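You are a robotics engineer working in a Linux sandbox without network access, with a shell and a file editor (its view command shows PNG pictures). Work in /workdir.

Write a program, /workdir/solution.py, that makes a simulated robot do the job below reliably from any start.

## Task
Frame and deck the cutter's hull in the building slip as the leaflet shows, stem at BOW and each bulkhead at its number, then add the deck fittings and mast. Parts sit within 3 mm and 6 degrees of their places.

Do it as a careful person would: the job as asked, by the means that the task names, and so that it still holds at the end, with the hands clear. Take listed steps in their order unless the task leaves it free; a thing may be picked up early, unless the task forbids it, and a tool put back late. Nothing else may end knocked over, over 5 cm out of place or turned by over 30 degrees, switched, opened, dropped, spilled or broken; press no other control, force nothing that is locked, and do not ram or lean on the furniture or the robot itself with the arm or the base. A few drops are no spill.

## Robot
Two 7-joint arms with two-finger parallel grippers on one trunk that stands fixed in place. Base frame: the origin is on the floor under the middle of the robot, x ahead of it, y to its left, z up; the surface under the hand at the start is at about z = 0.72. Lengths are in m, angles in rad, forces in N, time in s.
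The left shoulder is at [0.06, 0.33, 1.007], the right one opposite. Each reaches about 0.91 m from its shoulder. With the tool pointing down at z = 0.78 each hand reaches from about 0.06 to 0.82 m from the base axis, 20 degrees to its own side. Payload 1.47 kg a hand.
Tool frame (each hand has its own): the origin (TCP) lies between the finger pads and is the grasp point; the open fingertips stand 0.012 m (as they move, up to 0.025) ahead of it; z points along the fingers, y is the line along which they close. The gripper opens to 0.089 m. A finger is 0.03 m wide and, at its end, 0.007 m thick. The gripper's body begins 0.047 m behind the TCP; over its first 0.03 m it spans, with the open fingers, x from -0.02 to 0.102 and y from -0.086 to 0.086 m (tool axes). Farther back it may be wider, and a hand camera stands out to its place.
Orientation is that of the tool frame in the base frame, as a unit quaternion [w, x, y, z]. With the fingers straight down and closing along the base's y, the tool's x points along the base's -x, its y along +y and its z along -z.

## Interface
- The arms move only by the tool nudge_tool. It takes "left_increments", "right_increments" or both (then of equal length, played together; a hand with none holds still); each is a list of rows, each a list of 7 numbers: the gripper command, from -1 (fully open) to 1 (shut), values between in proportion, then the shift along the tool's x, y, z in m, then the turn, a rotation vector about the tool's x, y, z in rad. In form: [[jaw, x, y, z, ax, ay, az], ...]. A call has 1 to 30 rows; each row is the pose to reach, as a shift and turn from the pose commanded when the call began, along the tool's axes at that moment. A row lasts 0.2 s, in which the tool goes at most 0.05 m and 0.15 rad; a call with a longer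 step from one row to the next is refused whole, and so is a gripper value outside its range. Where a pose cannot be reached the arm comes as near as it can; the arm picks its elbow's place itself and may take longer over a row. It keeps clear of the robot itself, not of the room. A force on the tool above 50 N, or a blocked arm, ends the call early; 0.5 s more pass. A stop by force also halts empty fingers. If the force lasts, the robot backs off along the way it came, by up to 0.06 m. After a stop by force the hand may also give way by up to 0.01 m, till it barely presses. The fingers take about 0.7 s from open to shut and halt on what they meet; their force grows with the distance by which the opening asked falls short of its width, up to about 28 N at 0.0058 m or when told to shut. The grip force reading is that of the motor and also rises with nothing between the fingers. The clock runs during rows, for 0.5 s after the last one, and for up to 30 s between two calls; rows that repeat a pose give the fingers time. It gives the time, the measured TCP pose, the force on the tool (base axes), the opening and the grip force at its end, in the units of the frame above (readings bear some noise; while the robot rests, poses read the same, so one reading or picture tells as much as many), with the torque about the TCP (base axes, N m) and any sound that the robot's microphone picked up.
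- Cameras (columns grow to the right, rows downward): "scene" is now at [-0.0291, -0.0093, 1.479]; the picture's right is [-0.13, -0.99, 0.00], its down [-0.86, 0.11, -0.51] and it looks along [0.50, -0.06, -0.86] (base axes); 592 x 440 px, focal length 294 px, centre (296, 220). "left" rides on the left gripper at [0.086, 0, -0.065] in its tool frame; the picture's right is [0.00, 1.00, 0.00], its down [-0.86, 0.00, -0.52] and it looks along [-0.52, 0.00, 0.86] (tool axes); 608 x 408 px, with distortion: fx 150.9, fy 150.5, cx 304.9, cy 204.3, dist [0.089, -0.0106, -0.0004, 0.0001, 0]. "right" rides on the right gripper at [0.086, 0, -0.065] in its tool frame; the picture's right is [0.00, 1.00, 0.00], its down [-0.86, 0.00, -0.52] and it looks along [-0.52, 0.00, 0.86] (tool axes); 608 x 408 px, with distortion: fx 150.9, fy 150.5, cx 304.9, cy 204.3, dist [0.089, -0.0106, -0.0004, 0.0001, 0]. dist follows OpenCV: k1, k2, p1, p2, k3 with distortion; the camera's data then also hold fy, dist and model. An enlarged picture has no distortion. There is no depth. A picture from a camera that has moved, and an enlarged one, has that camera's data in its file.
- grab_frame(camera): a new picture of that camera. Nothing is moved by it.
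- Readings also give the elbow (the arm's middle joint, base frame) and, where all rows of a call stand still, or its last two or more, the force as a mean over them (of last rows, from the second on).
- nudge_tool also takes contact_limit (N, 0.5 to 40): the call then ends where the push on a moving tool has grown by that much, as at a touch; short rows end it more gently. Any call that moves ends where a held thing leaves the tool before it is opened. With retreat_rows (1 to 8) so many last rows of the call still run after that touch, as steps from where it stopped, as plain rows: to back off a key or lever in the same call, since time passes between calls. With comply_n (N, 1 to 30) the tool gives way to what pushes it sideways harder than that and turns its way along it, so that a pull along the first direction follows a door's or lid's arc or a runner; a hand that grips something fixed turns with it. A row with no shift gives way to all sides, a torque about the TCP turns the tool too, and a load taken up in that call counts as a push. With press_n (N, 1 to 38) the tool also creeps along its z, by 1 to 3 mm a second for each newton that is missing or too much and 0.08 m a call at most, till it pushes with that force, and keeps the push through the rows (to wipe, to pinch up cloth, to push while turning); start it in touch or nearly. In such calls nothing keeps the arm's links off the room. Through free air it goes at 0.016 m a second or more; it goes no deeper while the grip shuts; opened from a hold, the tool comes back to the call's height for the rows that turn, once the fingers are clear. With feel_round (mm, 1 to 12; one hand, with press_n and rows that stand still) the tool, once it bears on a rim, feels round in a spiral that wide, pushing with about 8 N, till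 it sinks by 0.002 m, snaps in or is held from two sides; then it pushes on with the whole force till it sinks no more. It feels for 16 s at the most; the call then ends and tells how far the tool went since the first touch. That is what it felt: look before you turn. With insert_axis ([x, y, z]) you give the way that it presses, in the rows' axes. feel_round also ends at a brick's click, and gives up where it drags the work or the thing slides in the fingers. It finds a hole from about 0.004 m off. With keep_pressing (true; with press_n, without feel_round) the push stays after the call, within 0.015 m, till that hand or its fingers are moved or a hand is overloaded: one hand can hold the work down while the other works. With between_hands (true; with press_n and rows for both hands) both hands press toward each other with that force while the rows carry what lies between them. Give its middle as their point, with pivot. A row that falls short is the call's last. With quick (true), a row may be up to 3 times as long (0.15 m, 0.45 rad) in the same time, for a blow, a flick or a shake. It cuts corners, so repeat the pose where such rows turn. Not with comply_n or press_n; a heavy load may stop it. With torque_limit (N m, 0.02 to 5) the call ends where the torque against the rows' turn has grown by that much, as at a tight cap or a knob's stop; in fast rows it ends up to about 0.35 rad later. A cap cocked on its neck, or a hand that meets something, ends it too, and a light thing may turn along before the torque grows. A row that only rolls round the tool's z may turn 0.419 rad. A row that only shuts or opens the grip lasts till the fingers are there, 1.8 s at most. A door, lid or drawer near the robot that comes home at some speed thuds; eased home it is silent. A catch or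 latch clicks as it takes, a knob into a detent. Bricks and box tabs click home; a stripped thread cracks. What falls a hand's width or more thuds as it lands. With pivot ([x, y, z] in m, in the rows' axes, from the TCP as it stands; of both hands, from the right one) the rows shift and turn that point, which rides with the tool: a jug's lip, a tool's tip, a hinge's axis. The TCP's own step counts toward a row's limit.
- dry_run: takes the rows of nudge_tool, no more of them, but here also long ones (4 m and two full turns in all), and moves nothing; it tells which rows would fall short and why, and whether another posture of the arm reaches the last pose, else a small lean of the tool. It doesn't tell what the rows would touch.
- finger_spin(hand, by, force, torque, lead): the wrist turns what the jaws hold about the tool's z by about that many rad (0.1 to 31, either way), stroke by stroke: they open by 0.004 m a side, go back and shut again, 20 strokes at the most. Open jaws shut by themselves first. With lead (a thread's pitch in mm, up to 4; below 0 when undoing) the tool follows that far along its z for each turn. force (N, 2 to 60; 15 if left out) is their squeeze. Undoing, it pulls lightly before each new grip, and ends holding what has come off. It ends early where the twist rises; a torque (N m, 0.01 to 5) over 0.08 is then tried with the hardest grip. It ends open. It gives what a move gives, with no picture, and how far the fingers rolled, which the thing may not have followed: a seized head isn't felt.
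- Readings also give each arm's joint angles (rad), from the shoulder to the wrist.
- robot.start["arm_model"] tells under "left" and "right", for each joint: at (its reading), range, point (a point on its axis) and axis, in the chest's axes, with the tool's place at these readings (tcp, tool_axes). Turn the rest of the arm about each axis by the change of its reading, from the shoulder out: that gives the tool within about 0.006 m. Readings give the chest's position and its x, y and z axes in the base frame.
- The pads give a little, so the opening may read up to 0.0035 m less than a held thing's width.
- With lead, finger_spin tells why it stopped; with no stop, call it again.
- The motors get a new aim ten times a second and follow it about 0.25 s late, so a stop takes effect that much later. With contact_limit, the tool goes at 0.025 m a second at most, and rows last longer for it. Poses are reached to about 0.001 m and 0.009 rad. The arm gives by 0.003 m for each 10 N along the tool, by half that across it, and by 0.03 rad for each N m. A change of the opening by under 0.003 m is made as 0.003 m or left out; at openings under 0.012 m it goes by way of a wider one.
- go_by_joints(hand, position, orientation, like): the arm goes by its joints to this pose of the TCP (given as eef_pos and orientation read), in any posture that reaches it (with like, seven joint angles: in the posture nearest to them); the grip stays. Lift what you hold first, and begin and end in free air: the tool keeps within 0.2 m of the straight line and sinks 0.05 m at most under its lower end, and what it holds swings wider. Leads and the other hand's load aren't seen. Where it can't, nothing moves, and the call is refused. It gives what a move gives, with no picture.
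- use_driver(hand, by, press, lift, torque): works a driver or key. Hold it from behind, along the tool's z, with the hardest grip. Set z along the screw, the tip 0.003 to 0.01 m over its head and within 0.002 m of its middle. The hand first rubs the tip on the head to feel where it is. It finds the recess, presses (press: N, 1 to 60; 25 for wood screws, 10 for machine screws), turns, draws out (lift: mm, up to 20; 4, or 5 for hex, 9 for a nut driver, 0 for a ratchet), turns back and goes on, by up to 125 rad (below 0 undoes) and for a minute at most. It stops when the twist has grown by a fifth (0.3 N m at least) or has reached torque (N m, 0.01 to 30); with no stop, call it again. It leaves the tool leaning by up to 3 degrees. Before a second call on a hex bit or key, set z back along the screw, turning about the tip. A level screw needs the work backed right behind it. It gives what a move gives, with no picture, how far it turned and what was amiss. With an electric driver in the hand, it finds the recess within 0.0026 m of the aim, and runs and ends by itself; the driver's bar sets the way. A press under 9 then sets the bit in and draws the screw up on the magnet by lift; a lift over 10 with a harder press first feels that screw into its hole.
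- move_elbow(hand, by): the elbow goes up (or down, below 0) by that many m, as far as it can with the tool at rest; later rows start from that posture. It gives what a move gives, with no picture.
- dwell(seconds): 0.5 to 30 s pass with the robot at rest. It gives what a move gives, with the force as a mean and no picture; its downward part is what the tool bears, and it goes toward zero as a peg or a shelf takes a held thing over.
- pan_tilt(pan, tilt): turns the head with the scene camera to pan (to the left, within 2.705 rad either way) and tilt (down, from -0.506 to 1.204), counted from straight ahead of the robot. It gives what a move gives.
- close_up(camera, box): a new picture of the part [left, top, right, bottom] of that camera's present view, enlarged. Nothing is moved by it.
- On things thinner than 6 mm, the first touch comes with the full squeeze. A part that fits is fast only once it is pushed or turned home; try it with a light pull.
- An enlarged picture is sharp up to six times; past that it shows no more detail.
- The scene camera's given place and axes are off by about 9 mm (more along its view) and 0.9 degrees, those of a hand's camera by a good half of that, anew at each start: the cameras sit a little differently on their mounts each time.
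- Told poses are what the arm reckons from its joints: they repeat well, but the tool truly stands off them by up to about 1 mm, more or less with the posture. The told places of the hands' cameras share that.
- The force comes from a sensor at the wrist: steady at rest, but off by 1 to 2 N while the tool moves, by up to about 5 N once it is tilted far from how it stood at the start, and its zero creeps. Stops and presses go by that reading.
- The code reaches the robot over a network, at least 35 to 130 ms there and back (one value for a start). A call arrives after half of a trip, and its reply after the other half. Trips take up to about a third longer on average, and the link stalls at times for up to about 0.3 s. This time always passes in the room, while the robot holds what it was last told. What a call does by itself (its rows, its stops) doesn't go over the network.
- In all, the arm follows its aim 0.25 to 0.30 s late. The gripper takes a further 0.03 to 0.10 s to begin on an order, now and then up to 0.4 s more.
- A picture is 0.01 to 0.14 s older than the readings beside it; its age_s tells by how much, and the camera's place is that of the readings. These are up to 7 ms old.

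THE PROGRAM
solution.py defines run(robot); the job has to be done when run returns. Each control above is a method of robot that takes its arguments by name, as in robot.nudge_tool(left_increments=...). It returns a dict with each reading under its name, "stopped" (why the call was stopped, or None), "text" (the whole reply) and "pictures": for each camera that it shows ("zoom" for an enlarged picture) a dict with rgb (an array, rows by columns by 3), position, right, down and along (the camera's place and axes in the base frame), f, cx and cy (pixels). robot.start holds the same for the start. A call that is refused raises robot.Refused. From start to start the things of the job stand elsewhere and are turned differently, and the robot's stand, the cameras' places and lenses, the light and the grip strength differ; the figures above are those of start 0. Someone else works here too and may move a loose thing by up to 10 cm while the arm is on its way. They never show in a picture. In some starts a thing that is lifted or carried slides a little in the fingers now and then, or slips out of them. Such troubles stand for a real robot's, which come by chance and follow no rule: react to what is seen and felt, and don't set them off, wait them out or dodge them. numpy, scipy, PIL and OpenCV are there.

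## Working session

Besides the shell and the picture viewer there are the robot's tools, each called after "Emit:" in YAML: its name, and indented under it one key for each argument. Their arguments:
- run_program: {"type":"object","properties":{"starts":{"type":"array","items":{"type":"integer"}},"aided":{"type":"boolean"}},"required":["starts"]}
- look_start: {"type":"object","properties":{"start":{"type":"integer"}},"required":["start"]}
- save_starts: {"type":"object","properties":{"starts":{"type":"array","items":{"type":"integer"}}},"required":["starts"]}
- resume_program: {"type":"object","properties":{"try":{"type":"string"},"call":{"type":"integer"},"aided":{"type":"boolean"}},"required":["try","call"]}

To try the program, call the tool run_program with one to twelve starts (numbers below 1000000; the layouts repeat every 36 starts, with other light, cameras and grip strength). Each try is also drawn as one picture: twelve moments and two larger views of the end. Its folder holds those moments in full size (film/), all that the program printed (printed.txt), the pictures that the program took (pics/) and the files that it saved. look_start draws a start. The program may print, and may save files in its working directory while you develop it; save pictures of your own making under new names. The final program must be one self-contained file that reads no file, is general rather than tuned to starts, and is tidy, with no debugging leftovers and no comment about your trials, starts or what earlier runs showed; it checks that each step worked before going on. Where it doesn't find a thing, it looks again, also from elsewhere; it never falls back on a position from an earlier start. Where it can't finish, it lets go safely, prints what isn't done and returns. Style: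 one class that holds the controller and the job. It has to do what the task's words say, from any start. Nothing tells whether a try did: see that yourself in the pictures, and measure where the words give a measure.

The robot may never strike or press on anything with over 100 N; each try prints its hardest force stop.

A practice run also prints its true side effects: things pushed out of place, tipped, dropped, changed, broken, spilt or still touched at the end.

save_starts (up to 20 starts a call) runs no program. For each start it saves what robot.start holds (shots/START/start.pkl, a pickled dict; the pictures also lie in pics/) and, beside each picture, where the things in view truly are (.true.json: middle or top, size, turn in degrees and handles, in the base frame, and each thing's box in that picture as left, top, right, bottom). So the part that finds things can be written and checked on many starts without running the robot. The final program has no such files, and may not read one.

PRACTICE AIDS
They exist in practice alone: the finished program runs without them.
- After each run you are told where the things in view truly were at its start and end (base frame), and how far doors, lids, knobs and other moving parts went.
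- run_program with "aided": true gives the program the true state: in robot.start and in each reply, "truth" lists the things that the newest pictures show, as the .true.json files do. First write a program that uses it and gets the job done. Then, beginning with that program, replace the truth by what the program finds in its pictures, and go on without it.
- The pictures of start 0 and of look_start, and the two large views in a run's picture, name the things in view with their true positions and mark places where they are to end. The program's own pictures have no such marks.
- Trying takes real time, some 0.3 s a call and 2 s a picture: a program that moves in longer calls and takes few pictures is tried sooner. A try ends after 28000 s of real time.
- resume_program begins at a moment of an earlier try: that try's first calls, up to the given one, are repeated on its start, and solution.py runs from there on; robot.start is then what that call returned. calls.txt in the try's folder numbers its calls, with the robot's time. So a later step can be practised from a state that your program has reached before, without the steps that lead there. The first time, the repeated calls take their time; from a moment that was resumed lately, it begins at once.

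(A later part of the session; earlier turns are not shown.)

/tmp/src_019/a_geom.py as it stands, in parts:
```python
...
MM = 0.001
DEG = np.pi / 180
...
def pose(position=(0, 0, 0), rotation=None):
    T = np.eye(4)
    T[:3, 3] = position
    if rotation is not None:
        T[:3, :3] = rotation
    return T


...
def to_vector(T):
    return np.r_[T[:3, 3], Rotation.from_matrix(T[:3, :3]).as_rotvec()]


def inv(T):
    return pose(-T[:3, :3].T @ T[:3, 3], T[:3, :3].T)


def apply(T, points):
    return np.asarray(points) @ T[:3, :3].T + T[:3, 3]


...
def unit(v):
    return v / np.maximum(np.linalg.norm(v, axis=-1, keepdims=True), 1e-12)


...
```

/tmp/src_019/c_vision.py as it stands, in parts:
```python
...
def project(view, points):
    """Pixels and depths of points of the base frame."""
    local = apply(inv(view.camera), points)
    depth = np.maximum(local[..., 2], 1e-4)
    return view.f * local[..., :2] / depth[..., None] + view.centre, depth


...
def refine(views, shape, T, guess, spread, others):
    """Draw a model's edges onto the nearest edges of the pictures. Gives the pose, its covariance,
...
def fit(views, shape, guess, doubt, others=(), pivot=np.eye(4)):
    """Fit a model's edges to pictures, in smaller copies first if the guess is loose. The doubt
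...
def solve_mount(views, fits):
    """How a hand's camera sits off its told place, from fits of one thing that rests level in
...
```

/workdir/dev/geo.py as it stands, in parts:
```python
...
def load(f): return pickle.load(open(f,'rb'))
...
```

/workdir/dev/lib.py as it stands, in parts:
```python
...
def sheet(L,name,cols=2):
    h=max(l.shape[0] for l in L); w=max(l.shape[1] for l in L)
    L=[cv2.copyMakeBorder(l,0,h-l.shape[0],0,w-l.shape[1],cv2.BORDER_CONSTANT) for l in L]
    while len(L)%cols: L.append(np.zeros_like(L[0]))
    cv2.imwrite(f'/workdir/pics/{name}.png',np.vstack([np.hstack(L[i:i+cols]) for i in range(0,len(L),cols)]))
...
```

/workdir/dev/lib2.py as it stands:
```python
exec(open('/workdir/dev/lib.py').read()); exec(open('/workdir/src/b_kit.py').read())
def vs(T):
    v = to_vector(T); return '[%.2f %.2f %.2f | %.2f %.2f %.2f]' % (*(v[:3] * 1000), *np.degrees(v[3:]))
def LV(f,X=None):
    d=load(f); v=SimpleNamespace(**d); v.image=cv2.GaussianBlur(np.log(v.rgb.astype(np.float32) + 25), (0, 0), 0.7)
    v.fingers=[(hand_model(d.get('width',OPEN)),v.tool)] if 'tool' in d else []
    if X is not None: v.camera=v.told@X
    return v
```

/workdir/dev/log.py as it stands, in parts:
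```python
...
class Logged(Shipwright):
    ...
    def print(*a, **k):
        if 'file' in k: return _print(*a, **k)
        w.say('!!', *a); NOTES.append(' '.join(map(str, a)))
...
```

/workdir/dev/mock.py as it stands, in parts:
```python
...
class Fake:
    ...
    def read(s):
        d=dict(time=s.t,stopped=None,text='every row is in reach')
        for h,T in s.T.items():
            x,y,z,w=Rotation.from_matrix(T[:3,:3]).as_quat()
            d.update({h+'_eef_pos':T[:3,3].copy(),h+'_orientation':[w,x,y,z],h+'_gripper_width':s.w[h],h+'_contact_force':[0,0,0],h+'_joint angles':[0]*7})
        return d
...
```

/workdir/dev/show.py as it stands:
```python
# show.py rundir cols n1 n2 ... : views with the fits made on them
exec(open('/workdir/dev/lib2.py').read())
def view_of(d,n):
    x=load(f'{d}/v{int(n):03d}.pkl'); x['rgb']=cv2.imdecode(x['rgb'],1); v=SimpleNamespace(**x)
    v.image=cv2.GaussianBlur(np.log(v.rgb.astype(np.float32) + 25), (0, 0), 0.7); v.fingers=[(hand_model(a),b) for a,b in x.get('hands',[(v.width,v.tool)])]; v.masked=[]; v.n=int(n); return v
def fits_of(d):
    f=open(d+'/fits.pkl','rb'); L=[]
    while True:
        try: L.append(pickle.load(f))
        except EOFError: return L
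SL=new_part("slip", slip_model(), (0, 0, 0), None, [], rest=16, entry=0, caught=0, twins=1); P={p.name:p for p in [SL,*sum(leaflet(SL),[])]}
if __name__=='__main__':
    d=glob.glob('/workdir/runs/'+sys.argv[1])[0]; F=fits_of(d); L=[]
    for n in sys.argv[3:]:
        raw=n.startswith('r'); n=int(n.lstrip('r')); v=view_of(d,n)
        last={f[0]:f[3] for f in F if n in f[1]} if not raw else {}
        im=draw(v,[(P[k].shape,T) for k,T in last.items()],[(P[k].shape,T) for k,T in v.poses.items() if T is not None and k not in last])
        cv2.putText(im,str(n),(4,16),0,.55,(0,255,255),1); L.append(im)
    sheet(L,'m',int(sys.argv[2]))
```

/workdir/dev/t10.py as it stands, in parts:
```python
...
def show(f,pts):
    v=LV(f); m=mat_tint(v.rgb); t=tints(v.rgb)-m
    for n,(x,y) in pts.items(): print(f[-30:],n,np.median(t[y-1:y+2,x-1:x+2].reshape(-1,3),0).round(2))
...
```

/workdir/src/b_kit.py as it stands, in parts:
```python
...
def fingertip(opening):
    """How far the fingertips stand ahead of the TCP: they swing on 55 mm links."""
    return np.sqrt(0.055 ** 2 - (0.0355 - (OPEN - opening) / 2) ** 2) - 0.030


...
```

View /workdir/runs/021_start8/film.png

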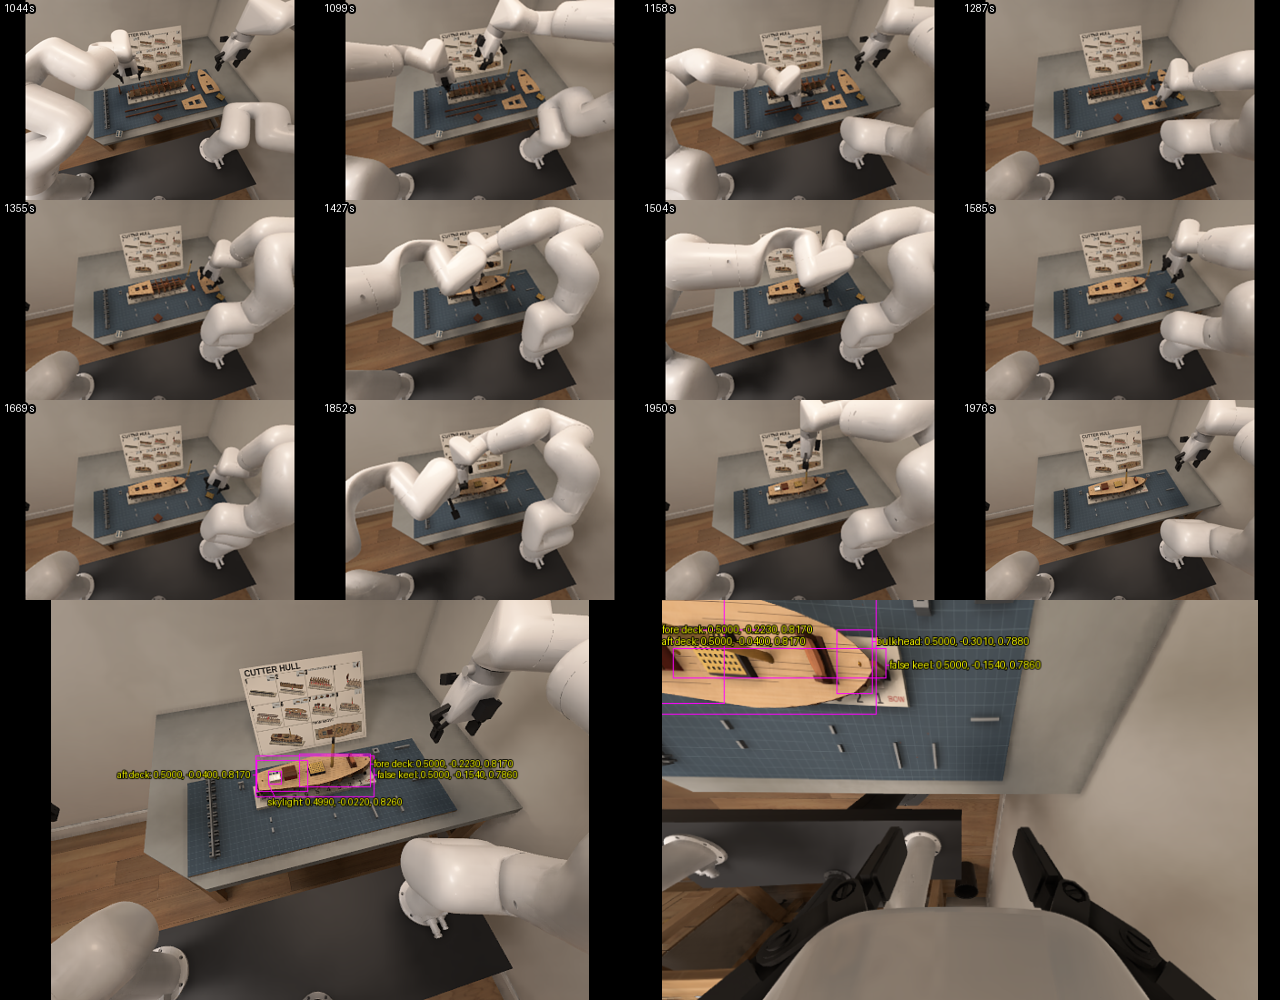

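```bash
cd /workdir && sed -n '/===== aft deck/,/===== skylight/p' runs/021_start8/log.txt | grep -E "fit|=====" | cut -c13-170 | awk '!(p==$3 $4 && $1=="fit" && 0){print} {p=$3 $4}' | head -60
```

```text
===== aft deck
   fit aft deck v[25, 26] d [-0.01 0.35 -0.04 | 0.14 0.38 0.02] sh 0.96/0.95 n 662 sd 0.05 0.03 0.07 0.15 0.09 0.04
   fit keel v[27] d [-0.26 -0.10 -0.23 | 0.10 -0.30 -0.18] sh 0.92/0.91 n 62 sd 0.15 0.78 0.18 0.65 0.16 0.05
   fit keel v[28] d [-0.49 1.16 -0.79 | 0.03 0.23 0.11] sh 0.81/0.83 n 230 sd 0.10 0.36 0.21 0.19 0.09 0.13
   fit aft deck v[27, 28] d [-0.79 -0.44 1.12 | 0.65 -0.15 0.42] sh 0.85/0.72 n 524 sd 0.04 0.05 0.06 0.07 0.09 0.07
   fit aft deck v[27, 28] d [-0.80 -0.44 1.12 | 0.65 -0.16 0.41] sh 0.85/0.72 n 521 sd 0.04 0.05 0.06 0.07 0.09 0.07
   fit keel v[29] d [0.36 -0.58 1.44 | 0.07 -0.30 -0.20] sh 0.87/0.85 n 68 sd 0.20 0.35 0.37 0.33 0.18 0.06
   fit keel v[30] d [-0.63 -0.76 -0.72 | -0.22 0.48 0.26] sh 0.84/0.86 n 64 sd 0.06 0.26 0.13 0.18 0.08 0.12
   fit aft deck v[29, 30] d [-0.06 -0.14 0.38 | -0.10 -0.14 -0.01] sh 0.87/0.79 n 518 sd 0.04 0.05 0.06 0.07 0.09 0.07
   fit aft deck v[29, 30] d [-0.06 -0.14 0.39 | -0.10 -0.14 -0.01] sh 0.87/0.79 n 518 sd 0.04 0.05 0.06 0.07 0.09 0.07
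   fit keel v[31, 32] d [0.27 -0.56 -1.30 | -0.45 -0.28 0.01] sh 0.90/0.88 n 302 sd 0.09 0.34 0.14 0.29 0.08 0.03
   fit aft deck v[31, 32] d [-0.28 0.05 1.17 | -0.17 0.06 -0.28] sh 0.84/0.81 n 610 sd 0.05 0.04 0.08 0.18 0.11 0.05
===== fore deck
   fit fore deck v[33, 34] d [0.34 0.17 -0.14 | 0.93 -0.03 0.16] sh 0.97/0.97 n 665 sd 0.06 0.04 0.07 0.13 0.08 0.04
   fit keel v[35] d [-0.89 0.78 0.73 | 0.28 -0.05 -0.04] sh 0.90/0.92 n 18 sd 0.86 0.69 0.91 0.61 0.25 0.08
   fit keel v[36] d [-0.26 -0.30 -1.04 | -0.07 0.03 0.00] sh 0.84/0.84 n 370 sd 0.39 0.66 0.57 0.15 0.11 0.11
   fit fore deck v[35, 36] d [1.20 0.68 2.10 | -0.00 -0.18 0.30] sh 0.90/0.86 n 680 sd 0.06 0.04 0.05 0.08 0.04 0.05
   fit fore deck v[35, 36] d [1.20 0.68 2.12 | 0.02 -0.17 0.30] sh 0.90/0.86 n 679 sd 0.06 0.04 0.05 0.08 0.04 0.05
   fit keel v[37] d [-1.12 -0.15 -0.46 | -0.00 -0.09 0.09] sh 0.85/0.87 n 31 sd 0.42 0.78 0.44 0.65 0.23 0.08
   fit keel v[38] d [0.68 -0.67 -0.75 | -0.55 -0.10 -0.27] sh 0.81/0.82 n 68 sd 0.33 0.56 0.47 0.09 0.10 0.11
   fit fore deck v[37, 38] d [0.02 -0.22 -0.31 | 0.21 0.05 0.01] sh 0.81/0.71 n 659 sd 0.06 0.04 0.06 0.08 0.05 0.05
   fit fore deck v[37, 38] d [0.02 -0.21 -0.32 | 0.21 0.05 0.01] sh 0.81/0.71 n 659 sd 0.06 0.04 0.06 0.08 0.05 0.05
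   fit keel v[39, 40] d [-0.36 0.01 -0.13 | 0.02 0.03 0.01] sh 0.85/0.81 n 181 sd 0.13 0.47 0.22 0.40 0.12 0.05
   fit fore deck v[39, 40] d [-0.16 -0.30 0.17 | -0.50 -0.03 0.03] sh 0.94/0.93 n 742 sd 0.07 0.05 0.11 0.13 0.09 0.06
===== windlass
   fit windlass v[41, 42] d [0.45 -0.01 -0.57 | -0.18 -0.03 0.02] sh 0.91/0.89 n 300 sd 0.04 0.03 0.06 0.11 0.14 0.06
   fit fore deck v[43] d [-0.20 -0.20 -0.26 | -0.30 -0.09 0.02] sh 0.92/0.95 n 139 sd 0.05 0.04 0.05 0.14 0.03 0.05
   fit fore deck v[44] d [-0.88 -0.09 -0.38 | 0.02 0.16 0.23] sh 0.90/0.90 n 292 sd 0.07 0.25 0.21 0.07 0.09 0.11
   fit windlass v[43, 44] d [1.47 0.28 1.42 | 0.23 -0.97 -0.29] sh 0.75/0.75 n 196 sd 0.06 0.03 0.05 0.10 0.20 0.16
   fit windlass v[43, 44] d [1.53 0.24 1.48 | 0.26 -0.83 -0.26] sh 0.75/0.76 n 199 sd 0.06 0.02 0.04 0.10 0.20 0.15
   fit fore deck v[45] d [-0.11 -0.01 0.24 | 0.06 0.04 0.03] sh 0.94/0.93 n 161 sd 0.05 0.03 0.04 0.14 0.03 0.04
   fit fore deck v[46] d [-0.88 -0.04 -0.40 | -0.01 0.13 0.20] sh 0.90/0.91 n 278 sd 0.07 0.24 0.21 0.07 0.09 0.11
   fit windlass v[45, 46] d [-0.02 -0.02 -0.09 | -0.02 -0.35 0.04] sh 0.72/0.75 n 198 sd 0.06 0.02 0.04 0.10 0.19 0.15
   fit windlass v[45, 46] d [0.02 -0.02 -0.05 | -0.05 -0.31 0.09] sh 0.72/0.75 n 197 sd 0.06 0.02 0.04 0.10 0.20 0.15
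   fit fore deck v[47, 48] d [-0.72 -0.25 0.03 | -0.44 0.23 0.08] sh 0.91/0.90 n 147 sd 0.04 0.02 0.06 0.08 0.07 0.03
   fit windlass v[47, 48] d [-0.17 -0.30 0.06 | 0.17 -0.24 0.09] sh 0.84/0.83 n 296 sd 0.03 0.03 0.04 0.08 0.13 0.06
===== grating
   fit grating v[49, 50] d [-0.10 0.03 0.26 | 0.06 -0.24 -0.02] sh 0.89/0.87 n 1018 sd 0.03 0.03 0.05 0.14 0.11 0.06
===== grating
   fit grating v[54, 55, 56] d [0.00 -0.00 -0.00 | -0.01 -0.01 -0.00] sh 0.93/0.92 n 1442 sd 0.04 0.04 0.05 0.20 0.19 0.08
   fit grating v[57, 58] d [0.20 -0.07 0.20 | -0.06 -0.06 -0.04] sh 0.93/0.92 n 1018 sd 0.03 0.03 0.05 0.13 0.13 0.06
   fit fore deck v[59] d [-1.23 -0.08 0.27 | -0.79 -0.03 0.04] sh 0.93/0.92 n 82 sd 0.03 0.08 0.12 0.21 0.14 0.09
   fit fore deck v[60] d [-1.55 0.45 -0.11 | -0.01 0.13 0.11] sh 0.94/0.95 n 192 sd 0.19 0.06 0.11 0.11 0.06 0.04
   fit grating v[59, 60] d [0.20 -1.53 1.62 | -0.07 -0.15 -0.07] sh 0.92/0.78 n 574 sd 0.03 0.06 0.06 0.10 0.13 0.08
   fit grating v[59, 60] d [0.20 -1.54 1.64 | -0.07 -0.14 -0.07] sh 0.92/0.78 n 574 sd 0.03 0.06 0.06 0.10 0.13 0.08
   fit fore deck v[61] d [-0.04 0.06 0.04 | 0.45 -0.02 -0.04] sh 0.90/0.89 n 113 sd 0.03 0.08 0.10 0.05 0.10 0.08
   fit fore deck v[62] d [-1.44 0.30 -0.13 | -0.09 0.20 0.11] sh 0.93/0.94 n 162 sd 0.18 0.06 0.11 0.10 0.07 0.04
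   fit grating v[61, 62] d [0.01 -0.11 0.09 | -0.07 0.01 0.00] sh 0.89/0.73 n 567 sd 0.03 0.06 0.06 0.10 0.13 0.08
   fit grating v[61, 62] d [0.01 -0.12 0.09 | -0.08 0.01 0.00] sh 0.89/0.73 n 567 sd 0.03 0.06 0.06 0.10 0.13 0.08
   fit fore deck v[63, 64] d [-0.95 0.08 -0.03 | -1.06 -0.33 0.20] sh 0.88/0.85 n 140 sd 0.03 0.05 0.08 0.09 0.07 0.04
   fit grating v[63, 64] d [0.21 0.31 0.56 | -0.72 -0.31 -0.19] sh 0.88/0.78 n 1017 sd 0.03 0.04 0.05 0.14 0.14 0.07
===== skylight
```

```bash
cd /workdir && python3 dev/show.py 021_start8 2 37 38 45 46 61 62
```

```text
(no output)
```

View /workdir/pics/m.png

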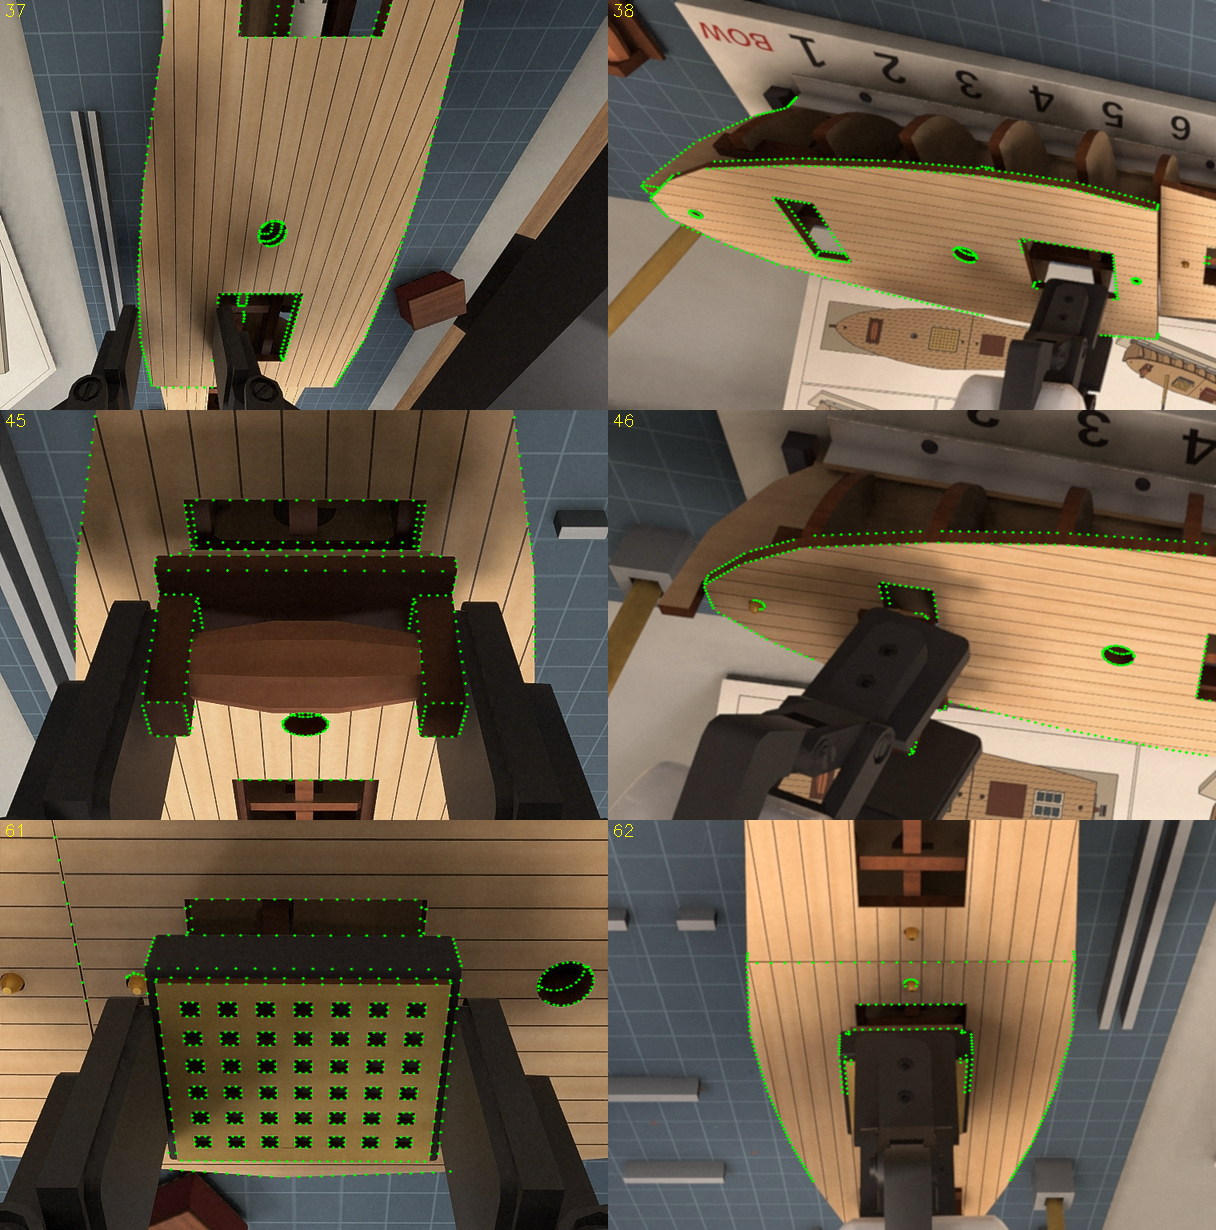

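```bash
cd /workdir && grep -h calibrated runs/015_start*/log.txt | cut -c1-150; cat > dev/t32.py <<'EOF'
exec(open('/workdir/dev/show.py').read().split("if __name__")[0])
d='runs/021_start8'; F=fits_of(d)
for name,ns in (('aft deck',(25,26)),('fore deck',(33,34)),('windlass',(41,42)),('grating',(49,50)),('grating',(57,58)),('grating',(63,64)),('windlass',(47,48)),('transom',(1,2))):
    T=[f[3] for f in F if f[0]==name and tuple(f[1])==ns][-1]
    for n in ns:
        v=view_of(d,n); oth=[(P[k].shape,X) for k,X in v.poses.items() if X is not None and k!=name]
        f=refine([v],P[name].shape,T,T,np.diag([.003]*3+[.03]*3),oth)
        f=refine([v],P[name].shape,f.pose,T,np.diag([.003]*3+[.03]*3),oth)
        a,b=apply(inv(v.camera),T[:3,3]),apply(inv(v.camera),f.pose[:3,3]); r=unit(a)
        print(name,n,'f %.0f dist %.0f'%(v.f,np.linalg.norm(a)*1000),'along %.2f'%((b-a)@r*1000),'across',((b-a)-r*((b-a)@r))*1000,'sh %.2f'%f.share)
EOF
OMP_NUM_THREADS=1 python3 dev/t32.py
```

```text
  36   46.0 calibrated right [-0.88 -0.61 11.94 | 0.16 0.13 0.19] [449.95 -91.50 745.37 | 0.00 0.00 -89.75]
  62   87.0 calibrated left [3.96 -1.26 -2.69 | 0.64 -0.04 -0.30] [448.83 -92.10 744.91 | -0.00 -0.00 -90.05]
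  34   45.1 calibrated right [-3.83 3.12 -2.68 | 0.25 -0.11 -0.04] [650.92 -141.63 745.70 | 0.00 0.00 -89.86]
  65   95.2 calibrated left [-0.50 -2.70 0.31 | 0.44 0.24 -0.06] [650.23 -142.13 744.81 | -0.00 -0.00 -90.02]
  32   42.1 calibrated right [-0.17 2.97 10.63 | 0.35 -0.09 -0.22] [499.29 -241.73 744.22 | -0.00 -0.00 -90.13]
  59   85.2 calibrated left [3.70 -0.89 3.17 | 0.25 0.14 -0.39] [500.05 -241.86 744.16 | 0.00 0.00 -89.94]
  36   46.9 calibrated right [0.82 3.12 -14.39 | 0.61 -0.13 -0.23] [499.48 -141.49 744.95 | 0.00 0.00 -89.86]
  65   93.3 calibrated left [-0.04 7.40 -1.29 | 0.25 -0.06 0.11] [499.93 -140.88 745.04 | 0.00 0.00 -89.89]
aft deck 25 f 414 dist 155 along -0.12 across [-0.0339 -0.0773 -0.0206] sh 0.97
aft deck 26 f 420 dist 163 along -0.02 across [-0.1132  0.0771  0.0351] sh 0.97
fore deck 33 f 352 dist 155 along 0.04 across [-0.005  -0.0391 -0.017 ] sh 0.97
fore deck 34 f 381 dist 154 along -0.02 across [-0.043   0.0339  0.0259] sh 0.99
windlass 41 f 1016 dist 216 along -0.46 across [-0.026   0.0311  0.0039] sh 0.92
windlass 42 f 1006 dist 208 along -0.48 across [-0.0395 -0.0196 -0.0055] sh 0.91
grating 49 f 1015 dist 177 along -0.43 across [-0.0166 -0.0689 -0.0006] sh 0.87
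grating 50 f 1015 dist 177 along -0.02 across [-0.015   0.0272  0.0001] sh 0.93
grating 57 f 1005 dist 179 along -0.43 across [-0.002  -0.0279 -0.0003] sh 0.92
grating 58 f 1015 dist 180 along -0.34 across [ 0.0006 -0.0558 -0.0007] sh 0.91
grating 63 f 1013 dist 189 along -0.63 across [-0.0927  0.0408  0.0012] sh 0.91
grating 64 f 1013 dist 189 along -0.30 across [-0.0503 -0.157  -0.0063] sh 0.95
windlass 47 f 1015 dist 183 along -0.40 across [-0.0092  0.0265  0.0007] sh 0.89
windlass 48 f 1017 dist 168 along -0.33 across [-0.008  -0.1048 -0.0157] sh 0.87
transom 1 f 1013 dist 144 along 0.06 across [-0.0116  0.0048 -0.0017] sh 0.80
transom 2 f 739 dist 136 along -0.42 across [-0.0011  0.4099  0.0512] sh 0.96
```

```bash
cd /workdir && cat > dev/t33.py <<'EOF'
exec(open('/workdir/dev/show.py').read().split("if __name__")[0])
for d in sys.argv[1:]:
    d='runs/'+d; F=fits_of(d); seen=None; print(d)
    for name,ns,g,T,doubt,more in F:
        if doubt is not None and len(doubt)==6 and doubt[1]==0.3 and 'pivot' in more:
            if seen==name: continue
            seen=name; v=load(f'{d}/v{ns[0]:03d}.pkl'); tool=v['tool']
            held=inv(tool)@g; D=inv(tool)@T@inv(held)   # motion in the tool frame at the TCP
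            tip=np.array([0,0,.018]); m=(apply(D,tip)-tip)*1000
            print('  %-18s %-5s tool xyz %5.1f %5.1f %5.1f rot %s w %.0f'%(name,v['hand'],*m,np.degrees(to_vector(D)[3:]).round(1),v['width']*1000))
EOF
OMP_NUM_THREADS=1 python3 dev/t33.py 021_start8 015_start0 015_start29 2>&1 | head -50
```

```text
runs/021_start8
  transom            left  tool xyz  -1.4  -0.4  -0.4 rot [-0.3  0.3  0.3] w 5
  port stringer      left  tool xyz  -0.8  -0.3   0.8 rot [1.2 0.1 0. ] w 6
  starboard stringer left  tool xyz  -0.2  -0.3  -0.1 rot [1.  0.3 0.2] w 6
  aft deck           right tool xyz   0.6  -0.2  -0.8 rot [-0.7 -0.2 -0.4] w 33
  fore deck          right tool xyz   1.0  -0.3  -1.9 rot [-0.   0.2 -0.3] w 38
  windlass           right tool xyz   0.9  -0.3  -1.6 rot [0.3 1.  0.2] w 46
  grating            right tool xyz   1.5  -0.2  -1.6 rot [0.1 0.1 0.1] w 50
  skylight           right tool xyz   1.5  -0.1  -2.1 rot [-0.3  0.8 -0.6] w 32
  companion          right tool xyz   1.6  -0.3  -2.1 rot [0.  0.8 0.3] w 40
  mast               right tool xyz   1.4  -0.4  -2.2 rot [-0.3  0.2  0. ] w 8
runs/015_start0
  keel               right tool xyz  -0.0  -0.1   0.2 rot [-0.1 -0.  -0.1] w 5
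  bulkhead 1         right tool xyz   0.0  -0.0  -0.1 rot [ 0.4 -0.1 -0.3] w 5
  bulkhead 2         left  tool xyz  -0.4  -0.1  -0.3 rot [ 0.1 -0.  -0.3] w 5
  bulkhead 3         left  tool xyz  -1.0  -0.2  -0.3 rot [-0.  -0.3 -0. ] w 5
  bulkhead 4         left  tool xyz  -0.5  -0.2  -0.3 rot [-0.3  0.  -0. ] w 5
  bulkhead 5         left  tool xyz  -0.7  -0.2  -0.2 rot [-0.3  0.   0. ] w 5
  bulkhead 6         left  tool xyz  -0.5  -0.3  -0.3 rot [-0.2  0.1  0. ] w 5
  bulkhead 7         left  tool xyz  -0.9  -0.3  -0.8 rot [0.4 0.  0.2] w 5
  bulkhead 8         left  tool xyz  -0.5  -0.3  -0.7 rot [-0.1 -0.1  0.1] w 5
  bulkhead 9         left  tool xyz  -0.8  -0.2  -0.4 rot [0.1 2.7 0.4] w 5
  transom            left  tool xyz  -0.2  -0.2   0.4 rot [-0.   4.6  0.3] w 5
  port stringer      left  tool xyz  -0.5  -0.2  -1.5 rot [1.3 0.  0.1] w 6
runs/015_start29
  keel               right tool xyz  -0.3   0.1   0.1 rot [ 0.1  0.1 -0. ] w 5
  bulkhead 1         right tool xyz   0.3  -0.1   0.1 rot [ 0.1 -0.2 -0. ] w 5
  bulkhead 2         right tool xyz   0.1   0.0   0.1 rot [0.  0.2 0.1] w 5
  bulkhead 3         right tool xyz  -0.3  -0.0  -0.1 rot [0.3 0.2 0. ] w 5
  bulkhead 4         right tool xyz  -0.4  -0.0   0.3 rot [0.1 0.1 0. ] w 5
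  bulkhead 5         right tool xyz  -0.1   0.1  -0.4 rot [ 0.4 -0.1 -0. ] w 5
  bulkhead 6         right tool xyz  -0.3   0.0   0.3 rot [ 0.2 -0.1  0. ] w 5
  bulkhead 7         right tool xyz  -0.1   0.0   0.0 rot [0.1 0.  0. ] w 5
  bulkhead 8         right tool xyz   0.2   0.0   0.3 rot [ 0.1  0.1 -0. ] w 5
  bulkhead 9         right tool xyz  -0.4  -0.1  -0.2 rot [ 0.1  0.3 -0.2] w 5
  transom            right tool xyz  -0.5   0.0  -0.2 rot [-0.7  0.1  0.1] w 5
  port stringer      right tool xyz  -0.1   0.2   0.3 rot [-1.2  0.1 -0.1] w 6
```

```bash
cd /workdir && cat > dev/t34.py <<'EOF'
exec(open('/workdir/dev/show.py').read().split("if __name__")[0])
L=[]
for a in sys.argv[1:]:
    d,n=a.split(':'); v=view_of('runs/'+d,n); im=np.ascontiguousarray(v.rgb[...,::-1]); im=(255*(im/255.)**.55).astype(np.uint8)
    w=v.width; t=fingertip(w)
    for s in(1,-1):
        for y in(w/2,w/2+.007):
            Q=np.array([(.0155,s*y,t-.04),(.0155,s*y,t),(-.0155,s*y,t),(-.0155,s*y,t-.04)]); px=project(v,apply(v.tool,Q))[0]
            cv2.polylines(im,[(px*16).astype(np.int32)],False,(0,255,0),1,cv2.LINE_AA,4)
    cv2.putText(im,a+' '+v.hand+' f%.0f'%v.f,(4,16),0,.5,(0,255,255),1); L.append(im)
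sheet(L,'m',2)
EOF
python3 dev/t34.py 021_start8:61 021_start8:45 021_start8:3 021_start8:85; grep -n "fit bulkhead 1 " runs/015_start0/log.txt | head -3 | cut -c1-60
```

```text
50: 195  334.9    fit bulkhead 1 v[47, 48] d [0.26 -0.08 -2.
55: 210  358.5    fit bulkhead 1 v[49, 50] d [-0.06 0.03 0.0
56: 210  358.5    fit bulkhead 1 v[49, 50] d [-0.06 0.03 0.0
```

View /workdir/pics/m.png

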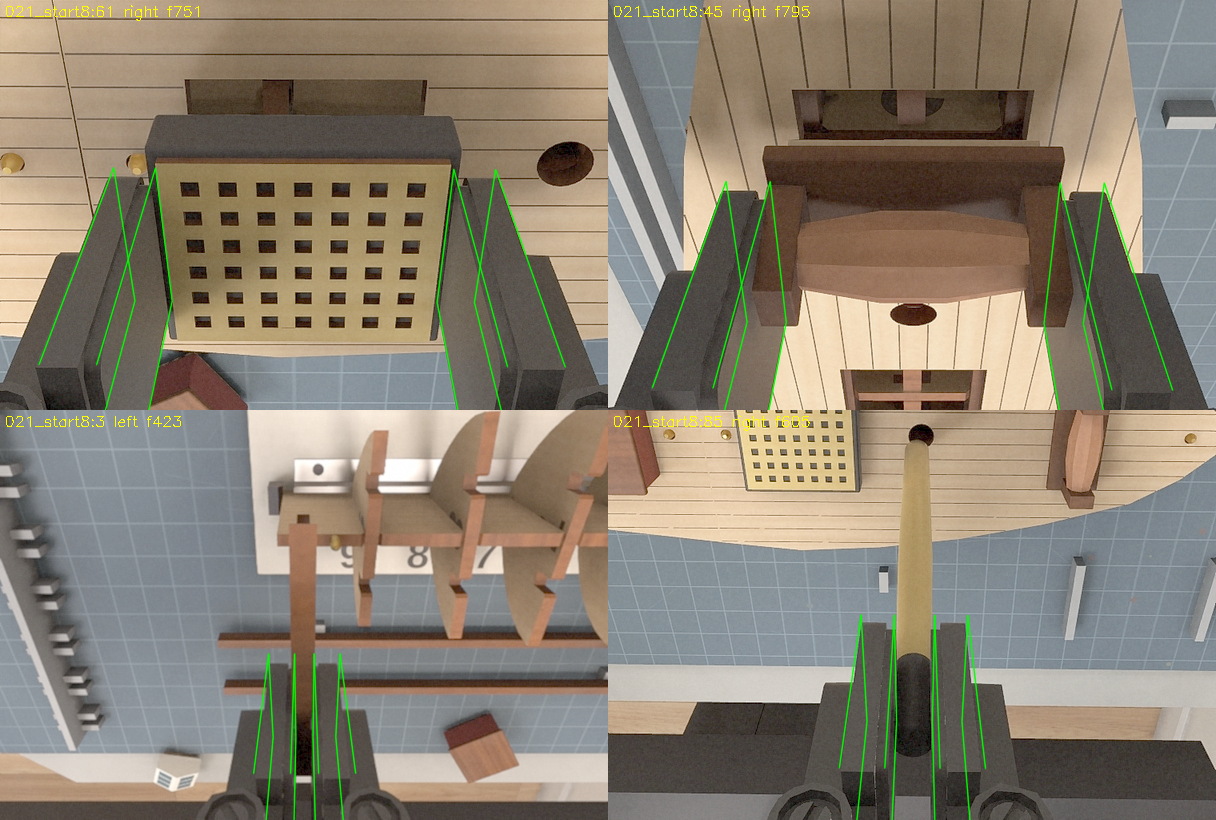

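```bash
cd /workdir && cat > dev/t35.py <<'EOF'
exec(open('/workdir/dev/show.py').read().split("if __name__")[0])
d='runs/'+sys.argv[1]; st=load(sorted(glob.glob(d+'/state*'))[0]); S=st['parts']['slip']['pose']
V=[view_of(d,n) for n in range(1,18)]
for hand,first in(('right',3),('left',10)):
    views=V[first-1:first+6]; assert all(v.hand==hand for v in views)
    f0=[v.f for v in views]
    for k in(.98,.99,1,1.01,1.02):
        X=st['correction'][hand]; T=S
        for v,f in zip(views,f0): v.f=f*k; v.camera=v.told@X
        for doubt in((3,3,3,.5,.5,.5),(1,1,1,.4,.3,.3)):
            fits=[fit([v],SL.shape,T,doubt) for v in views]; X,T,miss=solve_mount(views,fits)
            for v in views: v.camera=v.told@X
        res=np.array([to_vector(inv(T)@fit([v],SL.shape,T,(1,1,1,.4,.3,.3)).pose) for v in views])
        print(hand,k,vs(X),vs(T),'miss %.2f'%miss,'share %.3f'%np.mean([f.share for f in fits]),'rms',np.sqrt((res**2).mean(0))/([MM]*3+[DEG]*3))
EOF
OMP_NUM_THREADS=1 python3 dev/t35.py 015_start8
```

```text
right 0.98 [0.58 4.12 -10.93 | 0.78 -0.07 -0.12] [499.62 -141.56 746.39 | 0.00 0.00 -89.97] miss 2.64 share 0.923 rms [0.3694 0.3326 0.8876 0.1998 0.187  0.0976]
right 0.99 [0.75 3.70 -12.72 | 0.71 -0.11 -0.18] [499.55 -141.54 745.70 | 0.00 0.00 -89.92] miss 1.38 share 0.921 rms [0.2068 0.2602 0.4704 0.1785 0.1301 0.0597]
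right 1 [0.83 3.14 -14.37 | 0.62 -0.12 -0.23] [499.48 -141.50 744.94 | 0.00 0.00 -89.85] miss 0.56 share 0.921 rms [0.1391 0.1671 0.1339 0.1878 0.0855 0.0323]
right 1.01 [0.86 2.58 -15.99 | 0.53 -0.14 -0.29] [499.40 -141.44 744.26 | 0.00 0.00 -89.79] miss 1.01 share 0.923 rms [0.2668 0.1468 0.3921 0.2375 0.0558 0.0526]
right 1.02 [1.00 2.18 -17.75 | 0.47 -0.15 -0.36] [499.36 -141.39 743.71 | 0.00 0.00 -89.73] miss 1.94 share 0.910 rms [0.4481 0.1803 0.8165 0.2096 0.0712 0.0759]
left 0.98 [0.03 8.77 1.82 | 0.46 -0.07 0.01] [499.98 -140.98 746.58 | 0.00 0.00 -89.77] miss 1.91 share 0.872 rms [0.4003 0.4473 0.7605 0.4194 0.1009 0.0494]
left 0.99 [0.00 8.17 0.29 | 0.37 -0.07 0.05] [499.97 -140.94 745.77 | 0.00 0.00 -89.82] miss 1.05 share 0.875 rms [0.2684 0.3071 0.4126 0.3973 0.0677 0.0295]
left 1 [-0.07 7.40 -1.29 | 0.24 -0.06 0.11] [499.92 -140.90 745.01 | 0.00 0.00 -89.90] miss 0.86 share 0.877 rms [0.1736 0.2246 0.2459 0.4013 0.0626 0.0332]
left 1.01 [-0.14 6.68 -2.96 | 0.13 -0.04 0.18] [499.86 -140.84 744.40 | 0.00 0.00 -89.98] miss 0.94 share 0.875 rms [0.1943 0.2374 0.4702 0.4046 0.0849 0.0505]
left 1.02 [-0.21 6.20 -4.61 | 0.05 -0.02 0.22] [499.81 -140.77 743.89 | -0.00 -0.00 -90.02] miss 1.84 share 0.870 rms [0.2704 0.332  0.8702 0.4099 0.1168 0.0679]
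```

```bash
cd /workdir && ls && wc -l src/* && cat mk.sh && ls runs | tail -20
```

```text
dev
mk.sh
mont.py
pics
runs
shots
solution.py
src
start0
tab.py
  190 src/a_geom.py
  430 src/b_kit.py
  215 src/c_vision.py
  252 src/c_with_scan.py
  216 src/d_arm.py
  196 src/e_job.py
  103 src/f_plan.py
  243 src/g_hand.py
 1845 total
#!/bin/bash
cd /workdir; cat src/[a-z]_*.py "$@" > solution.py; python3 -c "import ast;ast.parse(open('solution.py').read())"
012_start8
012_start9
013_start0
013_start15
013_start29
013_start3
014_start0
014_start15
014_start29
014_start8
015_start0
015_start15
015_start29
015_start8
016_start8
017_start8
018_start0
019_start8
020_start0
021_start8
```

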